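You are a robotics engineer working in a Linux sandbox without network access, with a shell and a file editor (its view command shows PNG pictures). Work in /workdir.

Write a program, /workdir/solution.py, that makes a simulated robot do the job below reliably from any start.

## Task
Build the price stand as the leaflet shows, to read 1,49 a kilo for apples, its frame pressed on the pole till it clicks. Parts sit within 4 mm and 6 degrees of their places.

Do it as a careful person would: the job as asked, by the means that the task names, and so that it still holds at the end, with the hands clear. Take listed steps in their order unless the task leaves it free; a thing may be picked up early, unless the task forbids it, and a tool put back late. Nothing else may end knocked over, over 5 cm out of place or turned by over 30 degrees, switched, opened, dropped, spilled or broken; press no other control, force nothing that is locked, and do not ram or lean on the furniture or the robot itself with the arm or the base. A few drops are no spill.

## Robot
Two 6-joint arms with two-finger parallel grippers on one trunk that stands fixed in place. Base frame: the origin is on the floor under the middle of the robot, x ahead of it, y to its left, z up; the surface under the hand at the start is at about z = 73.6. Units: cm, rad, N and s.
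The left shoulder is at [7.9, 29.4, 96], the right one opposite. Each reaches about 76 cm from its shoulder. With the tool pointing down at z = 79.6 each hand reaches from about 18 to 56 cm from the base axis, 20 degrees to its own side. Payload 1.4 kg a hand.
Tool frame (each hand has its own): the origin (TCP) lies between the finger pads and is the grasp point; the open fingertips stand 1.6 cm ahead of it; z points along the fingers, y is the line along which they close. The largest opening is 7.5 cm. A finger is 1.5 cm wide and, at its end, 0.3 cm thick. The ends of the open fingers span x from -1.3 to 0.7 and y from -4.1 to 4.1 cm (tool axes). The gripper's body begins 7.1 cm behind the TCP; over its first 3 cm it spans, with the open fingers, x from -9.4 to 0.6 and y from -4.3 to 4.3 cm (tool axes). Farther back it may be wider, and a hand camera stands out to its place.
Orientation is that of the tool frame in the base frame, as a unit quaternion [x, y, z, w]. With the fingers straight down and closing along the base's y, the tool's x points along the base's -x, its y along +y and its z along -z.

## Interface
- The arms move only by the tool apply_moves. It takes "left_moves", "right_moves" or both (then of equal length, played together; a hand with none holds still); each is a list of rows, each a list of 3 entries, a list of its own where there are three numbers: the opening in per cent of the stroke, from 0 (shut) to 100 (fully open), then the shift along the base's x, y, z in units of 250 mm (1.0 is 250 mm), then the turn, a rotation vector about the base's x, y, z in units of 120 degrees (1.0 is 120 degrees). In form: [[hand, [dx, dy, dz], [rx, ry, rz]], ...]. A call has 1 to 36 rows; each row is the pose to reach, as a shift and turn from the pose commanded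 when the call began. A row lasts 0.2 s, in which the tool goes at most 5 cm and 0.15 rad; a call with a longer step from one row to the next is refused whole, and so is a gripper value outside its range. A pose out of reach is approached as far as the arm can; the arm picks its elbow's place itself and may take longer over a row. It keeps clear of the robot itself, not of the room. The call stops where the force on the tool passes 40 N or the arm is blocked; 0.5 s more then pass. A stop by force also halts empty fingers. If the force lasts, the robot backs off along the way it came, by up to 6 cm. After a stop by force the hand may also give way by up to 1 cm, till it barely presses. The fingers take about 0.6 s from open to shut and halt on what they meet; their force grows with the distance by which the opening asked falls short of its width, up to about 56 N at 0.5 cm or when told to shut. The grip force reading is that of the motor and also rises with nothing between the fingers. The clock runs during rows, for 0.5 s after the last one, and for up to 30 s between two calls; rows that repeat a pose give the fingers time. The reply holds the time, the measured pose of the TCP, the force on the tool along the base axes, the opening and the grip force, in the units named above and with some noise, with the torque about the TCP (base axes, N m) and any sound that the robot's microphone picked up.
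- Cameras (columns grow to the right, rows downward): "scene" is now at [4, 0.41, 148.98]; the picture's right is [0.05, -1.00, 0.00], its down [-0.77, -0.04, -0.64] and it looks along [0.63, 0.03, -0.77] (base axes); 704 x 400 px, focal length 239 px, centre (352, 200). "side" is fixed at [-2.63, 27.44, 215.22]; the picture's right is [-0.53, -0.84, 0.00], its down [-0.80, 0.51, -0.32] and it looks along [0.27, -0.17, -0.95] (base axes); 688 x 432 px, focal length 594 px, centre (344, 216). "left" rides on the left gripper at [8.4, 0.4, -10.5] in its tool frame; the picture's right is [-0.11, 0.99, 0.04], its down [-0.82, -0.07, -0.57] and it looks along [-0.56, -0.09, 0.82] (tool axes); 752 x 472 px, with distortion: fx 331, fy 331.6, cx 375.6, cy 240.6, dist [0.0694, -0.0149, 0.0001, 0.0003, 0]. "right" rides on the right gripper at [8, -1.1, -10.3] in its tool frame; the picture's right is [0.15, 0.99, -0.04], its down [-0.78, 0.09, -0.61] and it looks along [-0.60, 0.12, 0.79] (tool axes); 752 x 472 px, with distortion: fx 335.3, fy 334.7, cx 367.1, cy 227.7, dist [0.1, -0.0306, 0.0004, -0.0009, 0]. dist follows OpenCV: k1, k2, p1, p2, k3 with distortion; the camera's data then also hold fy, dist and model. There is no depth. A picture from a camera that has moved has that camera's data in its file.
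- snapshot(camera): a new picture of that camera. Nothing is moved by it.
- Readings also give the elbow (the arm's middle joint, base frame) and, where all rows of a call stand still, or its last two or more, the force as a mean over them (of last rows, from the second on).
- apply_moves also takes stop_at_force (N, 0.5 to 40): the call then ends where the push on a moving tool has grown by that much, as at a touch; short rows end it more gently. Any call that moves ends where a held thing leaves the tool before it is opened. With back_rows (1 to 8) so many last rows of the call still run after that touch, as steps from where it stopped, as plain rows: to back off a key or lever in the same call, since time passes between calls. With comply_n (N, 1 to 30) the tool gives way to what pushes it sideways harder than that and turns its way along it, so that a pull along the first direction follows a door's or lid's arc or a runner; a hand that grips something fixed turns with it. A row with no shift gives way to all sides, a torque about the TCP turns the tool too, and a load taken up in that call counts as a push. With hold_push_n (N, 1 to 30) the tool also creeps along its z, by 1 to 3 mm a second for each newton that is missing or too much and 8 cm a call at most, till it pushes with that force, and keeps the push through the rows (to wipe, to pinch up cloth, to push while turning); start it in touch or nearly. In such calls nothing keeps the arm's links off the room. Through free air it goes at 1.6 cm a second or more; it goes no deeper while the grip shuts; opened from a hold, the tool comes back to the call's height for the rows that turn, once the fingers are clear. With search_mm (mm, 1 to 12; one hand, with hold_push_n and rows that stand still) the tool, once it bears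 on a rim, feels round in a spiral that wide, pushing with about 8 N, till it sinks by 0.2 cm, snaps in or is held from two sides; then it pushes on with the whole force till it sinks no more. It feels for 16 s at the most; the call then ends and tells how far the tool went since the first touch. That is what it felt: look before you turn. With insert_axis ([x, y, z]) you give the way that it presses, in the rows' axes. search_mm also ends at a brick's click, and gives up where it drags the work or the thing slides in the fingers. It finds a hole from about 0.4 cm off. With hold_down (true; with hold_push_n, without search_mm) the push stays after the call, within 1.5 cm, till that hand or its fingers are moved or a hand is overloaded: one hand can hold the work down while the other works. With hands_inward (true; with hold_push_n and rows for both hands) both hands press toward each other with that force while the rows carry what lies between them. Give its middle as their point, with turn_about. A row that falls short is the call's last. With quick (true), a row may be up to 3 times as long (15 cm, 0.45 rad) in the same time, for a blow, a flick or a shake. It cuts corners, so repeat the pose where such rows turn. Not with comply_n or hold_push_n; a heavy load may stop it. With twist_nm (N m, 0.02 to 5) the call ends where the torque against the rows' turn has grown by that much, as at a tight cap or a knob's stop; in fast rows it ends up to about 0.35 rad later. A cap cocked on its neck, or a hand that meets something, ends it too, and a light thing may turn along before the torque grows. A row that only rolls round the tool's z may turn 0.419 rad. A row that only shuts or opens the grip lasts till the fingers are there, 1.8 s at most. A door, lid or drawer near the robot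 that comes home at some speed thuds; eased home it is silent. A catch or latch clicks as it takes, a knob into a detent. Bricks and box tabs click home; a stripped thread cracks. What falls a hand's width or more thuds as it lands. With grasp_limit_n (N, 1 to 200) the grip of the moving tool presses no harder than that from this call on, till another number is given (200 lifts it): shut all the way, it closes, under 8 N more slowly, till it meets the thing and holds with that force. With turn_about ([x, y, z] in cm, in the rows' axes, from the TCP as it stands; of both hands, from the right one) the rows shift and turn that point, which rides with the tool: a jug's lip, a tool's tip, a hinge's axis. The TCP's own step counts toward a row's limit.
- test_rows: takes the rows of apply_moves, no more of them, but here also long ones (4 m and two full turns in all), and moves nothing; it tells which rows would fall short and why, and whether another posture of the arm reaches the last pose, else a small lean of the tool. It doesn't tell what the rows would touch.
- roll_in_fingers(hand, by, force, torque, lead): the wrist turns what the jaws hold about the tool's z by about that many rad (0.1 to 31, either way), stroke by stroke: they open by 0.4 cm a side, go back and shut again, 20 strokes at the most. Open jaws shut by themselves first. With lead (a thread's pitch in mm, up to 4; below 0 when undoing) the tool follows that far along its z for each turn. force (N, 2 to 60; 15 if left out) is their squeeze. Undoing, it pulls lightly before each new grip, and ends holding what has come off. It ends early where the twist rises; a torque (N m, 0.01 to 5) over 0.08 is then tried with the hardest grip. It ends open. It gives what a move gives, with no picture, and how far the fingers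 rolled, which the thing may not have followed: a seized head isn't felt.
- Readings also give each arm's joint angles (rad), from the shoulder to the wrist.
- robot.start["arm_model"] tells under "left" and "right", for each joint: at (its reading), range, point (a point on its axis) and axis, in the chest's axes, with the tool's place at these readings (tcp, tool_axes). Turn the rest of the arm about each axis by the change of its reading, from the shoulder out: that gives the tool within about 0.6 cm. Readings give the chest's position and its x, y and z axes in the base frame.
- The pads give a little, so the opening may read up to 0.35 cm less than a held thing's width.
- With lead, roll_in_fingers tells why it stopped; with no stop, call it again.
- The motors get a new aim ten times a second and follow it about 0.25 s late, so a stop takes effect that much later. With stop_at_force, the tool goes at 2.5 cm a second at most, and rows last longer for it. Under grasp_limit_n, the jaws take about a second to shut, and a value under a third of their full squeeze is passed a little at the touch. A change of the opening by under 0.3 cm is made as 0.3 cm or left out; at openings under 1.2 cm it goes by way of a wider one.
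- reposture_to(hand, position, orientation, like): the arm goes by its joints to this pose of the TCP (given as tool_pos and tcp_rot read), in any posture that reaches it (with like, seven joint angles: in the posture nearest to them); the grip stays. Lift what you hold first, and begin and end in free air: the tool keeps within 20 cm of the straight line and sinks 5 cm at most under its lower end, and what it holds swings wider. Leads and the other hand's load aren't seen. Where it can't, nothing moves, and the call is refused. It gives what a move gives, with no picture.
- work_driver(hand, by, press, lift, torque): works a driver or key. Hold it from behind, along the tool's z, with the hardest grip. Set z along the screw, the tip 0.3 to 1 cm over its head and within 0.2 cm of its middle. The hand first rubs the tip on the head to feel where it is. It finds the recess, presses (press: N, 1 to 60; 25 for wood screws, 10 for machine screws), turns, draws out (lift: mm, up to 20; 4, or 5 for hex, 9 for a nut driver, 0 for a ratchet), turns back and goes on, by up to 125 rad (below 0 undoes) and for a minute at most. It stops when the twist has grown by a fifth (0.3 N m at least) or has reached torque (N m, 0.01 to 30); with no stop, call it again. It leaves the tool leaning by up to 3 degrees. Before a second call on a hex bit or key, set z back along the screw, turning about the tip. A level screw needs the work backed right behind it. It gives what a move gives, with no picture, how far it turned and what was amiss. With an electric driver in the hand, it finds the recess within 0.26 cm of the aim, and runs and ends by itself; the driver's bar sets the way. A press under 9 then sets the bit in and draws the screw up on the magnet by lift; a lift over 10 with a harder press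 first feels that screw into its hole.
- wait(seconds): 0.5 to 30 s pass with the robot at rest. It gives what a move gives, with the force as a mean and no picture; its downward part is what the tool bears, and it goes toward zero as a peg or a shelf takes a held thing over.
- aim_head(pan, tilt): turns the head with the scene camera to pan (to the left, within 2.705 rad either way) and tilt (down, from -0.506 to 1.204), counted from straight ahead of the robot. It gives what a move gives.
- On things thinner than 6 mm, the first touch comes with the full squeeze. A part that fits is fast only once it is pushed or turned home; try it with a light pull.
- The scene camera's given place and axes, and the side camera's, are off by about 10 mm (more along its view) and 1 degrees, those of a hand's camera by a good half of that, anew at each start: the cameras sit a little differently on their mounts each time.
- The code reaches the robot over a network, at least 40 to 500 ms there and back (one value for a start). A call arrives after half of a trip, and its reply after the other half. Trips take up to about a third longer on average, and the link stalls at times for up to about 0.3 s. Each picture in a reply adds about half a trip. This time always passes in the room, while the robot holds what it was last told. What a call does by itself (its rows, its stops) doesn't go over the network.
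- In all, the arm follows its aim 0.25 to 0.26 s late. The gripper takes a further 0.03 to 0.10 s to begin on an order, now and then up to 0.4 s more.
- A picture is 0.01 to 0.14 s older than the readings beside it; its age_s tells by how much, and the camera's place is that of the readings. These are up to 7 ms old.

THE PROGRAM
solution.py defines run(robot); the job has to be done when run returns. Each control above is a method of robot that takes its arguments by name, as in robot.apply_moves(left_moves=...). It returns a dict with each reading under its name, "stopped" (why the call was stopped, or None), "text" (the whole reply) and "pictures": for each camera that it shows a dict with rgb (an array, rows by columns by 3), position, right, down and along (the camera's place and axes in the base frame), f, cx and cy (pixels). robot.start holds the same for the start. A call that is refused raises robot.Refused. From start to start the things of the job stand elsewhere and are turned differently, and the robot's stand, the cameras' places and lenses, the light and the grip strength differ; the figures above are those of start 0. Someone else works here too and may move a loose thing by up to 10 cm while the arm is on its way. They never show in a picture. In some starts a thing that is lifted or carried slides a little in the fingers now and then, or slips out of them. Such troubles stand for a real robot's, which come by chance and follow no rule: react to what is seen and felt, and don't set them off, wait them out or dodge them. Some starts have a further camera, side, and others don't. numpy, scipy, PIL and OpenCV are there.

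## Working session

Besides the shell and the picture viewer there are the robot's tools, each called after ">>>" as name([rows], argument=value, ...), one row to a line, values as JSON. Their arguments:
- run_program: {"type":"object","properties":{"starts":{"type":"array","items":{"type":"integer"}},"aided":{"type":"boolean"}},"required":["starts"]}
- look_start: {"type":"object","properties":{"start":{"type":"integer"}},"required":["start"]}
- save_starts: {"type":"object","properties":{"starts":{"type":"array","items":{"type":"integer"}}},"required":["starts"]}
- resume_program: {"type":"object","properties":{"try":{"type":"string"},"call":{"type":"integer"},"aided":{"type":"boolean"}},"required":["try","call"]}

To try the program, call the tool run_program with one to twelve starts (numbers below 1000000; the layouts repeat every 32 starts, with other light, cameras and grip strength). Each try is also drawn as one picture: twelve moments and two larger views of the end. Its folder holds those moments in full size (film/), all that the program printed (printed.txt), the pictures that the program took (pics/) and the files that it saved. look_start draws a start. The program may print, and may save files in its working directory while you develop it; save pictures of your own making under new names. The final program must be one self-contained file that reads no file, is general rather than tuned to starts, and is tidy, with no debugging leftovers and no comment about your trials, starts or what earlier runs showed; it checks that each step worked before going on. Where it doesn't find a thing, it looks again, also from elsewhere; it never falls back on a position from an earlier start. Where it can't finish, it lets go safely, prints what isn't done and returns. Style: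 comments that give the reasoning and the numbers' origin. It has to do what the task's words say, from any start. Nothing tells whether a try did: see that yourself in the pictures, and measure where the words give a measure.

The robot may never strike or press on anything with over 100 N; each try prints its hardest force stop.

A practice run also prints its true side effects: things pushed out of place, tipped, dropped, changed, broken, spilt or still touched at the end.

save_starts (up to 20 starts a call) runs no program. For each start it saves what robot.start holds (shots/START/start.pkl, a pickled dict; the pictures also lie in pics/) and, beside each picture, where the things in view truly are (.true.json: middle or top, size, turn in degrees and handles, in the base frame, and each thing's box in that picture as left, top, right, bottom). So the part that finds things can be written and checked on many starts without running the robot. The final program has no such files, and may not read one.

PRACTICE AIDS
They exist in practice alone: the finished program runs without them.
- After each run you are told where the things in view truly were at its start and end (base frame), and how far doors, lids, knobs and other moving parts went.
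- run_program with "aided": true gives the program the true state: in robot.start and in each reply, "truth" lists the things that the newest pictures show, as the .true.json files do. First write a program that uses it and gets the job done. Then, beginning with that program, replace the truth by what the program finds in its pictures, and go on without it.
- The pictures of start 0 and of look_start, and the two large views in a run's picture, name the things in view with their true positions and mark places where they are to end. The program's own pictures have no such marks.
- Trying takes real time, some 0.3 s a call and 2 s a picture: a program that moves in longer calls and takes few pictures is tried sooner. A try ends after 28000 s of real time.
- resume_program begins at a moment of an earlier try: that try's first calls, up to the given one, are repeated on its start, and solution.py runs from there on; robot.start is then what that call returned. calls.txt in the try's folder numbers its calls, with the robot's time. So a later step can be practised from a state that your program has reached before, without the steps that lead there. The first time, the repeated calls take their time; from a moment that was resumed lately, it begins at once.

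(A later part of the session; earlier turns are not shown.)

```bash
cd /workdir && cat src/h_job.py
```

```text
# ------------------------------------------------------------------- the job

SEATED = (0.03, 0.03, 0.03, 0.02, 0.02, 0.025)
ENTERED = (0.04, 0.04, 0.6, 0.02, 0.02, 0.025)


class Job(Hands):
    """The leaflet's steps."""

    def seats(self, name):
        """A part's seats on its parent. The pole and the foot are square, so only
        the frame decides which way the stand faces."""
        seats = self.world.at(*JOINTS[name].seat) @ rz(np.arange(4) * np.pi / 2)
        if name == "frame":
            return seats[[np.argmin(apart(self.world.poses["pole"] @ seats, self.station)[1])]]
        return seats if name == "pole" else seats[:1]

    def effort(self, station):
        """The cost of the whole job with the stand at a station, by a dry run."""
        world, total, self.station = self.world, 0, station
        saved = dict(world.poses), dict(world.rests)
        world.poses["foot"] = station
        for name, joint in list(JOINTS.items())[1:]:
            goals = world.poses[joint.parent] @ self.seats(name)
            total += (self.plan(name, Grasps(world, kind_of(name)), goals, tries=6) or [30])[0]
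            world.poses[name], world.rests[name] = goals[0], (joint.parent, SEATED, None)
        world.poses, world.rests = saved
        return total

    def rough_effort(self, stations):
        """The same for many stations at once, by the arms' reach alone."""
        world, total, seats = self.world, 0, {"table": stations[:, None, None]}

        def least(arm, costs):
            """Over some of the cheaper grasps, and the four ways round of a square part."""
            i = self.rng.permutation(np.flatnonzero(costs <= costs.min() + 5))[:48 // len(turns)]
            slack = np.min([arm.joints(seats[name] @ turns @ M @ grasps.tool[i])[1] for M in ways], axis=0)
            return np.min(costs[i] + np.where(slack > 0, 2 / (0.5 + abs(slack)), np.inf), axis=(1, 2))

        for name, joint in JOINTS.items():
            seats[name], grasps = seats[joint.parent] @ world.at(*joint.seat), Grasps(world, kind_of(name))
            turns = rz(np.arange(4 if name in ("foot", "pole") else 1)[:, None] * np.pi / 2)
            ways, costs = (np.eye(4), HOVER @ joint.poses(world.scale)[0]), []
            for arm in self.arms:
                picks = self.pick_costs(arm, name, grasps)
                costs += [least(arm, picks), picks.min() + HANDOVER + least(arm.other, 3 * grasps.cost)]
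            total += np.min(costs, axis=0).clip(0, 30)
        return total

    def choose_station(self):
        """Where to build: a free spot, well on the table, that the parts get to
        with little strain and few changes of hands. Near the middle, the idle hand
        can look on best."""
        world, others = self.world, [n for n in self.world.poses if n != "foot"]
        x, y, yaw = grid(range(28, 51, 2), range(-36, 37, 2), rad(range(-145, 0, 20)))
        stations = shift(x, y, world.table) @ rz(yaw)
        foot, frame = placed(stations, world.balls("foot")), placed(stations, world.balls("frame", shift(0, 0, 5))[::3])
        room = world.room(np.hstack([foot, frame]), only=others)
        jut = np.maximum(0.5 - self.inland(foot), 0)
        free, cost = (room > 1.5) & (jut < 2.5), np.full(len(x), np.inf)
        extra = 0.08 * np.hypot(x - 33, y) + abs(yaw + rad(45)) + 5 / np.maximum(room, 1) + 3 * jut
        if free.any():
            cost[free] = extra[free] + self.rough_effort(stations[free])
        tried = [(self.effort(M) + 1, M) for M in world.poses["foot"] @ rz(np.arange(4) * np.pi / 2)
                 if -2.2 < yaw_of(M) < 0 and not self.holder("foot")]
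        while len(tried) < 10 and np.isfinite(cost.min()):
            i = np.argmin(cost)
            tried.append((self.effort(stations[i]) + extra[i], stations[i]))
            # What the rough count has missed at this station, it will have at similar ones.
            distance = np.hypot(x - x[i], y - y[i]) / 15 + 2 * abs(yaw - yaw[i])
            cost += np.where(distance < 0.3, np.inf, np.clip(tried[-1][0] + 2 - cost[i], 0, 8) * np.exp(-distance ** 2))
        if not tried:
            raise Trouble("there is no room for the stand")
        self.station = min(tried, key=lambda option: option[0])[1]

    def place_foot(self):
        world = self.world
        self.choose_station()
        goals = self.station @ rz(np.arange(4) * np.pi / 2)
        distance, angle = apart(goals, self.place("foot"))
        if not self.holder("foot") and np.any((distance < 1) & (angle < 0.1)):
            return
        arm = self.fetch("foot", goals)
        goal = goals[np.argmin(self.put_costs(arm, "foot", inv(arm.in_hand)[None], vec(arm.width), goals))]
        self.reach(arm, shift(0, 0, LIFT["foot"]) @ goal @ inv(arm.in_hand))
        self.look([arm], ["foot"], ["foot"])
        arm.trace([shift(0, 0, z) @ world.level(self.place("foot")) @ inv(arm.in_hand) for z in (1.5, -0.8)], 0.5)
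        world.move("foot", world.level(self.place("foot")))
        world.rests["foot"] = ("table", ON_TABLE, None)
        self.release(arm, 3)
        self.look([arm], ["foot"], ["foot"])

    def onlookers(self, arm, name, seat):
        """The hands that watch a part go in. The working hand's own camera sees a
        flat part edge-on and can mistake one wall for the next, so the other one
        looks on obliquely, best from the front."""
        def merit(direction):
            x, y, z = direction @ seat[:3, :3]
            return -abs(abs(y) - 0.6) - abs(z - 0.5) - 0.15 * y

        half, _, height = self.world.shape(name).hi.max(0)
        points = apply(seat @ self.world.at(0, 0, JOINTS[name].depth), np.transpose(grid([-half, 0, half], [0], [-4, 1, height])))
        watching = self.face(arm.other, points, merit, (23, 28, 33, 38), self.world.company("foot") + [name],
                             busy=arm.joints(seat @ inv(arm.in_hand))[0])
        return [arm, arm.other] if watching else [arm]

    def insert(self, name):
        world, joint = self.world, JOINTS[name]
        seats = self.seats(name)
        arm = self.fetch(name, world.poses[joint.parent] @ seats)
        seat = seats[np.argmin(self.put_costs(arm, name, inv(arm.in_hand)[None], vec(arm.width), world.poses[joint.parent] @ seats))]
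        marks, way = world.company("foot") + [name], joint.poses(world.scale)

        def tool(M):
            return world.poses[joint.parent] @ seat @ M @ inv(arm.in_hand)

        def offset():
            return (inv(world.poses[joint.parent] @ seat) @ self.place(name))[:3, 3]

        def watch():
            before = arm.in_hand
            self.look(eyes, marks, [name, joint.parent])
            if apart(before, arm.in_hand)[1] > 0.2:     # too much for the way as it was planned
                raise Trouble(f"the {name} has turned in the fingers")
            self.note("off", twist(inv(world.poses[joint.parent] @ seat) @ self.place(name)))

        def enter():
            """One try to get the part into its opening and down. A tile is left to
            drop its last bit, since the fingers don't fit into the pocket."""
            watch()
            arm.line(tool(way[0]), step=0.5)
            watch()
            arm.settle(tool(way[0]), vec(0.12, 0.12, 0.35, 0.025, 0.025, 0.015), arm.in_hand)
            against = shift(*-0.25 * arm.skid() * (joint.way is SPIRAL))
            arm.trace([tool(way[1]), *against @ tool(np.array(way[2:-1])), tool(way[-1])], 0.2)
            if "snap" in arm.heard:
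                return True
            watch()
            (x, y, z), home = offset(), 0.5 if kind_of(name) == "tile" else -0.4
            self.note("try", len(eyes), np.round([x, y, z - joint.depth * world.scale], 2))
            if abs(x) > 0.4 or abs(y) > 0.3 or z > joint.depth * world.scale - 0.45:
                return False
            arm.trace([tool(shift(0, 0, home))], 0.3)
            return "snap" in arm.heard or offset()[2] < home + 1.4

        self.reach(arm, tool(HOVER @ way[0]))
        self.note("mark", name)
        eyes = self.onlookers(arm, name, world.poses[joint.parent] @ seat)
        for _ in range(4):
            if enter():
                break
            arm.trace([shift(0, 0, way[0][2, 3] + 1 - offset()[2]) @ arm.tool], 0.4)
        else:
            raise Trouble(f"the {name} doesn't go in")
        for force in (12, 17, 22, 27, 32) if name == "frame" else ():
            if "snap" not in arm.heard:
                arm.press(force)
                self.note("try", force)
        if name == "frame" and "snap" not in arm.heard:
            raise Trouble("the frame doesn't click")
        world.move(name, self.place(name))
        world.rests[name] = (joint.parent, ENTERED, seat)
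        self.release(arm, 1.2)
        self.verify(eyes, [name])

    def verify(self, eyes, names):
        """Looks whether parts that were let go sit on their seats."""
        world = self.world
        for name in names:
            parent, _, seat = world.rests[name]
            world.move(name, world.poses[parent] @ seat)
            # The click vouches for the frame's height.
            world.rests[name] = (parent, SEATED if name == "frame" else ENTERED, seat)
        self.look(eyes, world.company("foot"), names)
        for name in names:
            parent, _, seat = world.rests[name]
            height = (inv(world.poses[parent] @ seat) @ world.poses[name])[2, 3]
            self.note("height", height)
            if height > 0.35:
                raise Trouble(f"the {name} sits {height:.1f} cm too high")
            world.rests[name] = (parent, SEATED, seat)

    def inspect(self, names):
        """With the hands clear, looks at the stand from its front. Gives those of
        the parts that are not on their seats or don't read as they should."""
        world, amiss = self.world, []
        points = apply(world.poses["foot"] @ rz(yaw_of(self.station) - yaw_of(world.poses["foot"])),
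                       np.transpose(grid([-9, 0, 9], [0], [5, 14, 23])))
        front = unit(apply(world.poses["frame"] if world.rests["frame"][0] == "pole" else self.station, [0, -90, 40]) - points.mean(0))
        arm = next((arm for arm in self.arms[::-1] if self.face(arm, points, lambda u: 3 * u @ front, (26, 31, 36), world.company("foot"))), None)
        if arm is None:
            raise Trouble("no hand gets to look at the stand")
        for name in names:
            try:
                self.verify([arm], [name])
                label = kind_of(name) in ("tile", "card") and self.figure({arm.side: arm.view}, arm.side, name)
                if label and label not in name + " apples":
                    raise Trouble(f"the {name} reads as \"{label}\"")
            except Trouble as trouble:
                print("Check:", trouble)
                amiss.append(name)
        return amiss

    def withdraw(self):
        """Takes both arms away from the things, an empty hand along its fingers
        and a full one upward, and notes a part that has left its hand."""
        for arm in self.arms:
            if arm.held:
                arm.send([arm.aim])     # the fingers go on shutting
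                if arm.width < 0.6 * arm.firm - 0.02:
                    self.world.settle(arm.held, self.world.level(self.place(arm.held)))
                    arm.held, arm.load = None, 0
        for arm in 2 * sorted(self.arms, key=lambda arm: bool(arm.held)):       # one may be in the other's way
            with contextlib.suppress(Trouble):
                if self.room(arm, arm.q) < 2:
                    arm.trace([shift(0, 0, 5) @ arm.tool if arm.held else arm.tool @ BACK], 0.6)
            with contextlib.suppress(Trouble):
                self.park(arm)
                arm.opening = 0 if arm.held else STROKE     # shut, the fingers hide more from the camera

    def recover(self, name):
        """After a trouble: stands back and sees where things are now. Tells whether
        the part is in its place after all."""
        self.withdraw()
        views = self.overview()
        for plate in PLATES:
            if not self.holder(plate):
                self.seek(views, "scene", plate, 14) or self.seek(views, "scene", plate, *ANYWHERE)
        if self.holder(name) or name in ("foot", "check"):
            return False
        if self.world.rests[name][2] is not None and not self.inspect([name]):
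            return True
        self.seek(views, "scene", name, 25)
        self.find(name, self.world.middle(name))
        return False

    def put_down(self, arm):
        """Leaves what a hand holds on a free spot of the table, as low as it can."""
        world, name = self.world, arm.held
        x, y, yaw, pitch = grid(range(30, 56, 4), range(-44, 45, 4), rad(range(0, 360, 45)), rad([-45, 0, 45]))
        tools = shift(x, y, 0) @ rz(yaw) @ DOWN @ ry(pitch)
        tools = tools[self.inland(placed(tools, world.balls(name, arm.in_hand))) > 10]      # it may topple and roll
        heights = placed(tools, world.balls(name, arm.in_hand))[..., 2]
        tools[:, 2, 3] = world.table + 4 - np.minimum(heights.min(1), -2)
        q, slack = arm.joints(tools)
        i = np.argmax(np.minimum(np.minimum(self.room(arm, q), slack), 2.5) - 0.1 * np.ptp(heights, axis=1))
        self.go(arm, q[i])
        arm.trace([shift(0, 0, -4) @ tools[i]], 0.5)
        self.release(arm, 3)
        self.park(arm)

    def step(self, name, attempt):
        """Does one step. Gives the steps that turn out to need doing again."""
        self.daring = 0.5 * min(attempt, 2)
        if name == "survey":
            self.withdraw()
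            self.survey(attempt)
        elif attempt and self.recover(name):
            pass
        elif name == "foot":
            self.place_foot()
        elif name == "check":
            self.withdraw()
            amiss = self.inspect(list(JOINTS)[3:])
            return amiss + ["check"] * bool(amiss)
        else:
            self.insert(name)
        return []

    def build(self):
        steps, attempts = ["survey", *JOINTS, "check"], collections.Counter()
        while steps and attempts[steps[0]] < 7:
            name = steps[0]
            self.note("=====", name)
            try:
                steps = self.step(name, attempts[name]) + steps[1:]
            except (Trouble, self.robot.Refused) as trouble:
                print(f"Trouble with the {name}: {trouble}")
            attempts[name] += 1
        print("Not done: " + ", ".join(steps) if steps else "The price stand is built.")
        for arm in self.arms:
            with contextlib.suppress(Trouble, self.robot.Refused):
                self.withdraw()
                if arm.held:
                    self.put_down(arm)


def run(robot):
    Job(robot).build()
```

```bash
cd /workdir && cat src/e_rig.py
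```

```text
# ------------------------------------------------------- moving and looking
# How loosely a thing rests: standard deviations of three shifts and three turns.

ON_TABLE = (0.4, 0.4, 0.03, 0.003, 0.003, 0.03)
STANDING = (0.15, 0.15, 0.02, 0.04, 0.02, 0.04)
LYING = (0.4, 0.4, 0.4, 0.05, 0.05, 0.05)
# Between the pads, in the tool's axes: a part can only slide and turn along them.
GRIPPED = (0.3, 0.04, 0.3, 0.012, 0.06, 0.012)
HEAD_READING = vec(1, 1, 1.5, 0.02, 0.02, 0.02)
TABLE = 73.9    # the nominal height; the robot may stand 1 cm higher or lower
# Shares of matching edge points. A right fit gives 0.6 to 0.9, clutter about 0.2,
# and a fit that has slipped by one edge up to 0.45.
SURE, FOUND = 0.62, 0.48
# The finger's outline that faces the hand camera: x, thickness behind the pad, z.
FINGER_LINE = np.array([[0.92, 1.99, -5.08], [0.76, 0.62, -1.4], [0.55, 0.26, 1.53], [0.55, 0, 1.53],
                        [-0.53, 0, 1.57], [-1.8, 0, 0.15], [-4.14, 0, -3.5]])
HAND_CORNERS = np.transpose(grid([-9.4, 0.8], [-6.2, 6.2], [-10, -6.6]))
# Swung outward, the arms hide nothing of the table from the head.
PARKED = {"left": vec(0.85, 0, 1.6, 1.2, 0, 0), "right": vec(-0.85, 0, 1.6, 1.2, 0, 0)}


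class Rig:
    """Both arms, the cameras and what they have found out about the things."""

    def __init__(self, robot):
        self.robot = robot
        self.left, self.right = self.arms = Arm(robot, "left"), Arm(robot, "right")
        self.left.other, self.right.other = self.right, self.left
        self.rng = np.random.default_rng(0)
        self.world = World(1.0, TABLE)
        self.daring = 0     # how much of the spare in the arms' balls is given up
        self.head, self.head_error = None, np.eye(4)    # its camera as read, and the true one in those axes
        self.brink = vec(30, 0)     # the table's near edge; a cautious guess till it is seen

    def inland(self, points):
        """How far a set of points stays on the table, from its near edge."""
        return (points[..., 0] - self.brink[0] - self.brink[1] * points[..., 1]).min(-1)

    def holder(self, name):
        return next((arm for arm in self.arms if arm.held == name), None)

    def place(self, name):
        """A thing's pose; a held one goes with its hand."""
        for arm in self.arms:
            if arm.held:
                self.world.move(arm.held, arm.tool @ arm.in_hand)
        return self.world.poses.get(name)

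    def room(self, arm, q, width=None, without=(), alone=False):
        """The least gap round the arm at these joint angles, with what it holds
        or else with an empty hand of that width. `alone` leaves the other arm out."""
        self.place(None)
        if width is None:
            # A heavy part sways and sags, so it gets a millimetre more for each newton.
            load = self.world.balls(arm.held, arm.in_hand) + [0, 0, 0, 0.15 * arm.load] if arm.held else ()
            balls, without = arm.balls(q, max(arm.width, arm.opening), load), (arm.held, *without)
        else:
            balls = arm.balls(q, width)
        balls[..., :14, 3] -= self.daring
        gap = self.world.room(balls, without)
        gap = np.minimum(gap, gap_between(balls[..., :2, :], balls[..., 9:, :]) + 1)
        if not alone:
            other = arm.other
            gap = np.minimum(gap, arm_gap(balls, other.balls(other.q, other.width)))
        return gap

    def strain(self, arm, tools, widths, alone=True):
        """The cost of each tool pose: it grows as slack and room run out."""
        q, slack = arm.joints(tools)
        cost, near = np.full(slack.shape, np.inf), slack > -0.3 * self.daring
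        if near.any():
            room = self.room(arm, q[near], np.broadcast_to(widths, slack.shape)[near], alone=alone)
            cost[near] = np.where(room > 0.1, 2 / (0.5 + slack[near]) + 0.4 / np.maximum(room, 0.1), np.inf)
        return cost

    def go(self, arm, goal):
        """Takes an arm to these joint angles on a free way."""
        route = find_route(arm.q, goal, lambda q: self.room(arm, q), self.rng)
        if route is None:
            raise Trouble(f"no free way for the {arm.side} arm")
        arm.travel(route)

    def reach(self, arm, tool):
        """Takes a tool to a pose on a free way."""
        goal, slack = arm.joints(tool)
        if slack < -0.8:
            raise Trouble(f"the {arm.side} hand can't reach that far")
        self.go(arm, goal)

    def park(self, arm):
        if np.abs(arm.q - PARKED[arm.side]).max() > 0.2:
            self.go(arm, PARKED[arm.side])

    def hiders(self, arm, own):
        """The arm's parts as (shape, pose, margin), for its own camera or another."""
        fingers = [Solid(piece * [1, s, 1]) for piece in finger_corners(arm.width) for s in (1, -1)]
        parts = [(finger, arm.tool, 0.07 if own else 0.25) for finger in fingers] + [(Solid(HAND_CORNERS), arm.tool, 0.2)]
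        return parts if own else parts + [(Balls(arm.balls(arm.q, arm.width)[:16]), np.eye(4), 0.3)]

    def face(self, arm, points, merit, distances, without=(), busy=None):
        """Takes the hand's camera to where it sees the points, if it can. `merit`
        rates the directions from the points to the camera. The other arm is left
        room to go on to the joint angles `busy`."""
        middle, other = np.mean(points, axis=0), arm.other
        azimuth, elevation, distance = grid(np.arange(24) * np.pi / 12, rad([8, 20, 32, 45, 60, 75]), distances)
        eyes = shift(*middle) @ rz(azimuth) @ ry(-elevation) @ shift(distance, 0, 0) @ ry(-np.pi / 2)
        # The fingers fill one half of the picture, so aim 17 degrees off its middle.
        tools = eyes[:, None] @ rz(np.arange(12) * np.pi / 6) @ rx(-0.29) @ inv(arm.mount)
        q, slack = arm.joints(tools)
        self.place(None)
        hiders = self.hiders(other, False) + [
            (self.world.shape(n), M, 0) for n, M in self.world.poses.items() if n not in without]
        score = np.full(slack.shape, -np.inf)
        for i in np.flatnonzero(slack.max(1) > 1):
            eye = eyes[i, :3, 3]
            hidden = np.any([s.hides(apply(inv(M), eye), apply(inv(M), points), m) for s, M, m in hiders], axis=0)
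            score[i] = merit(unit(eye - middle)) - 2 * hidden.mean() - 0.01 * distance[i]
        x, y, z = np.moveaxis(apply(inv(tools @ arm.mount), points), -1, 0)
        score -= 2 * np.mean((abs(x) > z) | (y < -0.62 * z) | (y > 0.05 * z), axis=-1)    # out of the free half
        score = np.where(slack > 1, score - 0.05 * norm(q - arm.q, axis=-1), -np.inf).ravel()
        q = q.reshape(-1, 6)[np.argsort(-score)[:np.isfinite(score).sum()]]
        q = q[arm_gap(arm.balls(q, arm.width), other.balls(other.q if busy is None else busy, STROKE)) > 3]
        for goal in q[self.room(arm, q) > 3][:12:2] if len(q) else ():
            route = find_route(arm.q, goal, lambda q: self.room(arm, q), self.rng)
            if route:
                arm.travel(route)
                return True
        return False

    def calibrate(self, arm):
        """The camera's given place in the hand is about 0.5 cm off. Its own
        fingers show the true one, which is what grasping needs. Of two pictures
        with different backgrounds, the one that matches better is taken."""
        line, results = FINGER_LINE + [0, arm.width / 2, 0], []
        mounts = arm.given_mount @ shift(*grid(*[np.arange(-1.8, 1.81, 0.12)] * 2, np.arange(-3.2, 3.21, 0.16)))
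        for view in (View(self.robot.start["pictures"][arm.side]), arm.snapshot()):
            fit = Fit()
            fit.add_view("camera", view, arm.given_mount)
            fit.tie("base", "camera", (0.4, 0.4, 0.7, 0.01, 0.01, 0.01))
            fit.add_body("fingers", Outline([line, line * [1, -1, 1]]), np.eye(4), on="base")
            likeliest = np.argsort(-fit.rate("fingers", arm.given_mount @ inv(mounts)))[:40:4]
            best_of(fit, [{"camera": M} for M in mounts[likeliest]], (8, 4, 2))
            results.append((fit.quality()[0], fit.poses["camera"]))
        quality, arm.mount = max(results, key=lambda result: result[0])
        self.note("calibrated", [r[0] for r in results], twist(inv(results[0][1]) @ results[1][1]))
        if quality < SURE:      # one finger alone gives 0.5
            raise Trouble(f"the {arm.side} camera doesn't show its fingers")

    def scene(self, names, views, without=(), margin=0.3):
        """A fit of the cameras and the named things, tied as they rest. The other
        things only hide."""
        world, fit = self.world, Fit()
        self.place(None)
        fit.views = views
        if "scene" in views:
            fit.poses["scene"] = self.head @ self.head_error
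            fit.tie("base", "scene", HEAD_READING, self.head)
        for arm in self.arms:
            fit.poses[arm.side] = arm.camera
            fit.tie("base", arm.side, arm.doubt * READING, at=inv(arm.mount))
            for own, seen_by in ((True, arm), (False, arm.other)):
                for shape, M, spare in self.hiders(arm, own):
                    fit.add_block(shape, M, spare, arm.side, [seen_by.side])
        for name, M in world.poses.items():
            if name in names:
                fit.add_body(name, world.shape(name), M)
            elif name not in without:
                fit.add_block(world.shape(name), M, margin)
        for name in names:
            parent, sigma, seat = world.rests[name]
            arm = next((arm for arm in self.arms if arm.side == parent), None)
            if arm:
                fit.tie(parent, name, GRIPPED, inv(arm.mount) @ arm.squared(), at=inv(arm.in_hand))
            elif parent in names:
                fit.tie(parent, name, sigma, seat)
            else:
                fit.tie("base", name, sigma, world.level(world.poses[name]) if sigma is ON_TABLE else None)
        return fit

    def locate(self, fit, arms, more):
        """Finds the hands' cameras one after the other, by the resting things in
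        their own pictures. A held part is left out of the onlooker's picture till
        the end, where it tells that part's direction well but not its distance."""
        views, fit.views, bodies = fit.views, {}, dict(fit.bodies)
        marks = [name for name in bodies if not self.holder(name)]
        for name in set(bodies) - set(marks):
            fit.add_body(name, self.world.shape(name), fit.poses[name], views=[self.holder(name).side])

        def moved(changes):
            return [{n: change @ fit.poses[n] for n in (v, arm.held) if n in fit.poses} for change in changes]

        for arm in sorted(arms, key=lambda arm: bool(arm.held)):
            v, doubt = arm.side, arm.doubt + more
            fit.views[v] = views[v]
            if marks:
                found = [fit.poses[v]] + search(fit, v, marks, doubt, self.rng, int(2 + 5 * doubt))
                best_of(fit, moved(found @ inv(fit.poses[v])), (7, 4, 3), marks, v)
        fit.bodies = bodies
        if arm.held in bodies and len(arms) == 2 and doubt > 0.5:
            middle, eye = apply(fit.poses[arm.held], self.world.shape(arm.held).middle), fit.poses[arm.other.side]
            seen = [apply(eye @ inv(M), middle) for M in search(fit, arm.other.side, [arm.held], doubt, self.rng, 1)]
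            best_of(fit, moved(shift(*spot - middle + depth * unit(spot - eye[:3, 3]))
                               for spot in [middle] + seen for depth in np.linspace(-1.8, 1.8, 7)), (6, 3), bodies)

    def fitted(self, views, names, focus, more):
        """One fit of the hands' pictures, and the share of its worst match."""
        fit = self.scene(names, views)
        self.locate(fit, [getattr(self, side) for side in views], more)
        fit.solve((5, 3, 2))
        for name in focus:
            best_of(fit, [{}] + [{name: M} for M in self.alternatives(fit, name, 3, 1 + more)], (3, 2), [name])
        shares = [share for share, count in map(fit.quality, focus) if count > 10]
        shares += [share for share, count in (fit.quality(view=v) for v in views) if count > 20]
        return float(min(shares, default=0)), fit

    def look(self, arms, names, focus=()):
        """Fits new pictures from these hands and learns from them where the
        tools and the named things are. Those in focus may have slid a little.
        Each of them has to match, and so has each picture as a whole; if that
        isn't sure, the search is made again more widely. If that fails, a part
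        that the other hand watches may have turned between the pads."""
        views, results, in_hand = {arm.side: arm.snapshot() for arm in arms}, [], arms[0].in_hand
        for more in (0, 0.8):
            results.append(self.fitted(views, names, focus, more))
            if results[-1][0] > SURE:
                break
        if arms[0].held and len(arms) == 2 and max(share for share, _ in results) < SURE:
            for angle in rad([15, -15, 30, -30, 45, -45]):
                arms[0].in_hand = ry(angle) @ in_hand
                share, fit = self.fitted(views, names, focus, 0.4)
                results.append((share - (SURE - FOUND), fit))       # an unlikely pose has to match better
            arms[0].in_hand = in_hand
        share, fit = max(results, key=lambda result: result[0])
        self.last, self.shares = fit, [round(float(r[0]), 2) for r in results]
        if share < FOUND:
            raise Trouble(f"the {' and the '.join(focus or names)} can't be seen where expected")
        for arm in self.arms:
            arm.seen_at(fit.poses[arm.side], arm in arms and (len(arms) == 2 or names != [arm.held]))
            if arm.held in names:
                arm.in_hand = inv(arm.tool) @ fit.poses[arm.held]
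        self.world.update({name: fit.poses[name] for name in names})

    def sees(self, arms, names, focus=()):
        """A look that tells whether it matched."""
        try:
            self.look(arms, names, focus)
        except Trouble:
            return False
        return True

    def alternatives(self, fit, name, count, spread=1):
        """Other likely poses of a thing within the play of its rest. Thin parts
        have pairs of close edges, between which a local fit can slip."""
        _, _, _, weight = next(tie for tie in fit.ties if tie[1] == name)
        steps = self.rng.normal(size=(1500, 6)) * self.rng.uniform(0.3, 2.5 * spread, (1500, 1)) @ np.linalg.inv(weight).T
        poses = fit.poses[name] @ pose(Rotation.from_rotvec(steps[:, 3:]).as_matrix(), steps[:, :3])
        corners = self.world.balls(name)[:, :3]
        chosen = [fit.poses[name]]
        for M in poses[np.argsort(-fit.rate(name, poses))[:60]]:
            if len(chosen) <= count and norm(apply(np.array(chosen), corners) - apply(M, corners), axis=2).max(1).min() > 0.3:
                chosen.append(M)
        return chosen[1:]
```

```bash
cd /workdir && cat src/g_hands.py
```

```text
# ------------------------------------------------------------------ grasping

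class Grasps:
    """All the ways to hold a kind of part, as arrays: the tool's pose in the
    part's axes, a lean that the part is given first, the width between the pads,
    the opening to come with, the side to come from in the tool's axes, whether the
    fingertips go down to the ground, and a cost."""

    def __init__(self, world, kind):
        # The wide card can turn between the pads. So it is held near its middle and
        # with the middle of the pads, which is 0.5 cm beside the TCP.
        rows, card = [], kind == "card"

        def add(points, axes, pitches, width, cost, depth=0.0, leans=(0,), about=0, spare=2.6, plumb=False, low=False):
            for point, roll, pitch, lean in itertools.product(points, (0, np.pi), rad(pitches), rad(leans)):
                tool = world.at(*point) @ axes @ rz(roll) @ ry(pitch) @ shift(0.5 * card, 0, -depth)
                opening = width * world.scale + spare + 2 * norm(apply(spin(about, lean), point) - point)
                rows.append((tool, spin(about, lean), width * world.scale, min(opening, STROKE), apply(ry(-pitch * plumb), -UP),
                             low, cost + pitch ** 2 + 20 * abs(lean) + 0.1 * abs(point[0]) * card))

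        across, behind, before = rz(np.pi / 2) @ DOWN, rx(np.pi / 2) @ rz(np.pi / 2), rx(-np.pi / 2) @ rz(np.pi / 2)
        if kind == "foot":
            for axes in (DOWN, across):
                add([(0, 0, 2.3)], axes, range(-50, 51, 10), 2.594, 0, depth=0.6)
        if kind == "pole":
            for axes in (DOWN, across):
                add([(0, 0, 5.8)], axes, range(-90, 91, 15), 1.4, 0, leans=(-12, 0, 12), about=2)
            for axes in rz(np.arange(4) * np.pi / 2) @ behind:      # with the very tips, if it lies
                add([(0, 0, 1.5), (0, 0, 4.5), (0, 0, 6)], axes, range(-45, 46, 15), 1.4, 5, depth=1, spare=1.8, low=True)
        if kind == "frame":
            # By its faces over the socket, to mount it; across its height or by
            # the socket, to lift it off the table.
            add([(0, -0.07, 5.3)], DOWN, range(-20, 21, 10), 2.02, 0)
            for y, cost in ((1.0, 1), (1.4, 2)):
                add([(x, y, 4.7) for x in (-7, -5.5, 5.5, 7)], rx(np.pi / 2), range(-50, 51, 10), 5.4, cost, spare=1.7)
            add([(0, 0.1, 0.9)], behind, range(-60, 61, 10), 2.18, 4, depth=1.1, plumb=True)
            add([(0, 0.45, 0.7), (0, 0.4, 0.2)], behind, range(-54, 55, 3), 2.18, 5, depth=1.1, plumb=True,
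                leans=(-12, 0, 12), about=1)
            add([(0, -0.2, 0.8)], before, range(-60, 61, 10), 2.18, 4, depth=1.1, plumb=True)
        if kind == "tile":
            add([(0, 0, 5.0)], DOWN, range(-40, 41, 10), 0.4, 0, depth=0.6, leans=(-6, 0, 6))
            add([(0, 0, 5.0)], across, range(-50, 51, 10), 4.0, 4, depth=0.8, spare=1.8)
            # If it has fallen: by its faces from the side, or flat by its edges.
            add([(0, 0, 1.5)], DOWN, (-110, -90, -70, 70, 90, 110), 0.4, 4, depth=1.5)
            for axes in (behind, before):
                add([(0, 0, 1.5), (0, 0, 2.7)], axes, range(-30, 31, 10), 4.0, 6, depth=1.5, spare=1.4, low=True)
                add([(x, 0, 2.9) for x in (-1.2, 0, 1.2)], axes @ rz(np.pi / 2), range(-30, 31, 10), 5.8, 7,
                    depth=1.5, spare=1.4, low=True)
        if card:
            # By its top or a side; and by its bottom, on its way from one hand to the other and back.
            add([(x, 0, 10.5) for x in (-7.5, -4, 0, 4, 7.5)], DOWN, range(-90, 91, 15), 0.4, 0, leans=range(-12, 13, 4))
            add([(-7.5, 0, 8), (7.5, 0, 8)], DOWN, (-90, -75, -60, 60, 75, 90), 0.4, 1, leans=range(-12, 13, 4))
            add([(x, 0, 1.5) for x in (-6, 0, 6)], np.eye(4), range(-60, 61, 30), 0.4, 1)
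        self.tool, self.lean, self.width, self.opening, self.away, self.low, self.cost = map(np.array, zip(*rows))
        self.lift = LIFT[kind] + 2.5 * self.low
        self.play = 1.3 * card      # two hands on the card see it edge-on, and so not how far apart they are

    def back(self, distance=6):
        """The shifts to where the tool waits; at 6 cm its fingertips are 3 cm or
        more from the part."""
        return pose(p=distance * self.away)


# How far a part is lifted to get clear, and how far above its seat it may be let go.
LIFT = {"foot": 4, "pole": 3.5, "frame": 3, "tile": 4, "card": 5.5}
DROP = {"foot": 0, "pole": 0, "frame": 0, "tile": 2, "card": 0}
HOVER = shift(0, 0, 2.5)    # a part before its way in: more than the readings may be off
BACK = shift(0, 0, -5)      # the tool after it has let go
# How well the open hand has to sit: along the pads it matters little.
SNUG = vec(0.3, 0.1, 0.2, 0.02, 0.04, 0.02)
WEIGHT = {"foot": 10.5, "frame": 1.6, "card": 1.0}     # N, as the arms feel it; the rest weighs next to nothing
HANDOVER = 4                # cost of changing hands
MEETING = (26, -14, 94), (48, 14, 110)      # corners of the space in which that is done


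class Hands(Survey):
    """Picking parts up and passing them from hand to hand."""

    def pick_costs(self, arm, name, grasps):
        """The cost of taking a part with each grasp. Open or shut, the fingers may
        meet nothing else, save that the tips of a low grasp touch the ground."""
        tools, giver = self.place(name) @ grasps.lean @ grasps.tool, self.holder(name)
        ways = [tools, tools @ grasps.back(3), tools @ grasps.back()] + [shift(0, 0, grasps.lift) @ tools] * (not giver)
        strains = [self.strain(arm, shift(0, 0, 0.8 * grasps.low) @ way, grasps.opening, alone=not giver) for way in ways]
        fingers = np.hstack([arm.hand(tools, width)[:, 7:] for width in (grasps.opening, grasps.width)])
        fingers[..., 2] = np.maximum(fingers[..., 2].T, fingers[..., 2].min(1) + 0.8 * grasps.low).T
        free = self.world.room(fingers, without=[name]) > 0
        if giver:
            free &= self.leeway(giver, inv(giver.in_hand), giver.width, grasps) > 0.2
        return np.where(free, grasps.cost + np.max(strains, axis=0), np.inf)

    def put_costs(self, arm, name, tools, widths, goals):
        """The cost of putting a part down with each grasp, for each goal. A tile is
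        only firm enough for that when held from its top."""
        before, costs = self.place(name), []
        saved, arm.held, arm.other.held = (arm.held, arm.other.held), None, None
        for goal in goals:
            self.world.move(name, goal @ self.world.at(0, 0, DROP[kind_of(name)]))
            low, high = self.world.poses[name] @ tools, goal @ HOVER @ JOINTS[name].poses(self.world.scale)[0] @ tools
            costs.append(np.max([self.strain(arm, way, widths + 1.4) for way in (high, low, low @ BACK)], axis=0))
        arm.held, arm.other.held = saved
        self.world.move(name, before)
        return np.where((kind_of(name) == "tile") & (tools[:, 2, 2] > -0.57), np.inf, costs)

    def leeway(self, giver, grasp, width, grasps):
        """The gap between a hand that holds a part and the other one, for each of
        the latter's grasps: as that comes, as both hold, and as the first lets go."""
        gaps = []
        for ours, theirs in ((width, grasps.opening), (width, grasps.width), (min(width + 2.5, STROKE), grasps.width)):
            a, b = giver.hand(grasp, ours), giver.other.hand(grasps.tool, theirs)
            gaps += [gap_between(a, b) - grasps.play, gap_between(a[:7], b[:, :7]) - 3.5]
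        return np.where(grasps.lean[:, :3, :3].trace(0, 1, 2) == 3, np.min(gaps, axis=0), 0)

    def onward_costs(self, name, grasps, goals, relay=False):
        """For each arm and grasp, the cost of putting the part at a goal or, with
        `relay`, of holding it while the other hand takes a grasp that can."""
        puts = {arm: self.put_costs(arm, name, grasps.tool, grasps.width, goals).min(0) for arm in self.arms}
        costs = dict(puts)
        for arm in self.arms * relay:
            theirs = puts[arm.other] + grasps.cost + 2 * HANDOVER
            for j in np.argsort(theirs)[:12]:
                apart_enough = self.leeway(arm.other, grasps.tool[j], grasps.width[j], grasps) > 0.7
                costs[arm] = np.minimum(costs[arm], np.where(apart_enough, theirs[j], np.inf))
        return costs

    def meeting(self, giver, name, grasp, width, grasps, costs):
        """Joint angles at which the giver can hold a part out, in the air between
        the arms, so that the other hand gets it by a grasp of low cost. Poses are
        drawn at random, and then ever more closely round the best ones."""
        taker, load, gap = giver.other, self.world.balls(name, inv(grasp)), self.leeway(giver, grasp, width, grasps)
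        costs = np.where(gap > 0.5, costs + grasps.cost, np.inf)
        if np.isinf(costs.min()):
            return None
        j = self.rng.choice(np.flatnonzero(costs < costs.min() + 5), 3000)
        turns, spots = Rotation.from_quat(self.rng.normal(size=(3000, 4))), self.rng.uniform(*MEETING, (3000, 3))
        for spread in (0.3, 0.2, 0.1, 0):
            parts = pose(turns.as_matrix(), spots)
            takes = parts @ grasps.tool[j]
            (q, _, theirs, waiting), slacks = zip(giver.joints(parts @ grasp), giver.joints(parts @ grasp @ BACK),
                                                  taker.joints(takes), taker.joints(takes @ grasps.back()[j]))
            a, b = giver.balls(q, 6, load[::4]), taker.balls(theirs, STROKE)[:, :16]
            ease = np.min([np.min(slacks, axis=0) - 2, 3 * gap[j], 3 * arm_gap(a[:, :16], b) - 1], axis=0)
            best = np.argsort(-ease)[:200]
            rooms = [self.room(arm, angles[best], STROKE, [name], True) for arm, angles in ((giver, q), (taker, theirs), (taker, waiting))]
            rooms += [self.world.room(a[best], [name]) - 1, arm_gap(a[best], taker.balls(waiting[best], STROKE)[:, :16]) + 1]
            ease = np.minimum(ease[best], 3 * np.min(rooms, axis=0) - 4.5)
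            best = best[np.argsort(costs[j[best]] + 8 / np.maximum(ease, 0.1) - 99 * np.minimum(ease, 0))[:30]]
            j, noise = np.repeat(j[best], 20), self.rng.normal(0, spread, (2, 600, 3))
            turns = Rotation.from_rotvec(noise[0]) * turns[np.repeat(best, 20)]
            spots = np.clip(spots[np.repeat(best, 20)] + 15 * noise[1], *MEETING)
        return q[best[0]] if ease.max() > 0 else None

    def plan(self, name, grasps, goals, relay=False, tries=80):
        """The best way to take a part as (cost, arm, number of the grasp), or None."""
        puts = self.onward_costs(name, grasps, goals)
        onward = self.onward_costs(name, grasps, goals, relay) if relay else puts
        giver, options = self.holder(name), []
        for arm in self.arms:
            if arm is not giver:
                picks, theirs = self.pick_costs(arm, name, grasps), onward[arm.other]
                picks += 0.2 * norm(arm.joints(self.place(name) @ grasps.tool @ grasps.back())[0] - arm.q, axis=1)
                options += [(cost, arm, i, None) for i, cost in enumerate(picks + (onward if giver else puts)[arm])]
                if not giver:
                    options += [(cost, arm, i, theirs) for i, cost in enumerate(picks + HANDOVER + theirs.min())]
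        for n, (cost, arm, i, theirs) in enumerate(sorted(options, key=lambda option: option[0])):
            if np.isinf(cost):
                break
            if theirs is None or n < tries and self.meeting(arm, name, grasps.tool[i], grasps.width[i], grasps, theirs) is not None:
                return cost, arm, i
        return None

    def fetch(self, name, goals):
        """Gets a part into a hand that can put it at one of the goals."""
        grasps = Grasps(self.world, kind_of(name))

        def choose():
            for relay, self.daring in itertools.product((False, True), (0, 0.5, 1)):
                plan = self.plan(name, grasps, goals, relay)
                if plan:
                    return plan[1:]
            raise Trouble(f"no hand can reach the {name}")

        arm = self.holder(name) or self.take(name, grasps, choose)
        for passes in range(2):
            holds = np.array([inv(arm.in_hand)] + [arm.grasp] * passes)
            if np.isfinite(self.put_costs(arm, name, holds, vec(arm.width), goals).min()):
                break
            for relay in (False, True):
                theirs = self.onward_costs(name, grasps, goals, relay)[arm.other]
                q = self.meeting(arm, name, inv(arm.in_hand), arm.width, grasps, theirs)
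                if q is not None:
                    break
            else:
                raise Trouble(f"the {name} can't change hands")
            self.go(arm, q)
            self.look([arm], [name], [name])
            arm = self.take(name, grasps, choose)
        self.park(arm.other)
        return arm

    def take(self, name, grasps, choose):
        """Grasps a part by sight and gets it clear of what held it. The grasp is
        chosen anew after the first look, which shows what the arm can truly reach."""
        marks, giver = self.world.company(name), self.holder(name)
        if marks == [name] and not giver and name not in WEIGHT:    # too small to show alone where the camera is
            marks += [n for plate in PLATES for n in self.world.family(plate)]
        for _ in range(4):
            arm, i = choose()
            grasp, eyes = grasps.lean[i] @ grasps.tool[i], [arm, giver] if giver else [arm]
            arm.opening, far, near = grasps.opening[i], grasp @ grasps.back()[i], grasp @ grasps.back(3.5)[i]
            distance, angle = apart(arm.tool, self.place(name) @ far)
            if distance < 3 and angle < 0.25 and arm.doubt < 0.25:
                break
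            if not giver:
                self.park(arm.other)
            self.reach(arm, self.place(name) @ far)
            self.look(eyes, marks, [name])
        arm.line(self.place(name) @ far, self.place(name) @ near)
        self.look(eyes, marks, [name])
        arm.settle(self.place(name) @ near, 2 * SNUG)
        low = grasps.low[i] and not giver       # then the hand is aimed from 1 cm over the ground
        arm.line(shift(0, 0, low) @ self.place(name) @ grasp, step=0.7)
        self.look(eyes, marks, [name])
        arm.settle(shift(0, 0, low) @ self.place(name) @ grasp, SNUG)
        part = self.place(name) @ grasps.lean[i]
        if low:
            arm.trace([self.place(name) @ grasp], 0.3)
            arm.press(3)
        arm.grip(0)
        if not max(grasps.width[i] - 0.55, 0.03) < arm.width < grasps.width[i] + 0.35:
            arm.grip(grasps.opening[i])
            raise Trouble(f"the fingers didn't close on the {name} as they should")
        arm.held, arm.grasp, arm.in_hand = name, grasps.tool[i], inv(arm.tool) @ part
        arm.in_hand, arm.heard, arm.firm = arm.squared(), "", arm.width
        self.world.rests[name], arm.load = (arm.side, GRIPPED, None), WEIGHT.get(name, 0) * self.world.scale ** 3
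        if giver:
            self.release(giver, 2.5)
            self.look([arm], [name], [name])
        else:
            self.lift(arm, marks, grasps.lift[i] * (UP if lying(part) else part[:3, 2]))
        return arm

    def lift(self, arm, marks, way):
        """Lifts a grasped part. If it doesn't come up alone, it is set down again."""
        name, before = arm.held, arm.tool
        others = [n for n in marks if n != name]
        arm.trace([shift(*way) @ before], 0.6)
        if not (self.sees([arm], [name] + others, [name]) or others and self.sees([arm], others)):
            arm.trace([before], 0.6)
            self.world.settle(name, self.place(name))
            self.release(arm, 2)
            raise Trouble(f"the {name} didn't come up as it should")
        if kind_of(name) == "tile" and lying(self.place(name)):     # only now is its top plain to see
            self.figure({arm.side: arm.view}, arm.side, name)
            change = inv(arm.tool @ arm.in_hand) @ self.world.poses[name]
            arm.in_hand, arm.grasp = arm.in_hand @ change, inv(change) @ arm.grasp

    def release(self, arm, by):
        """Opens the fingers by so much and draws the hand back."""
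        arm.load = 0
        arm.grip(0)     # takes the strain off the joints first, or the hand would jump
        arm.held = None
        arm.grip(arm.width + by)
        arm.line(arm.tool @ BACK, step=0.8)
```

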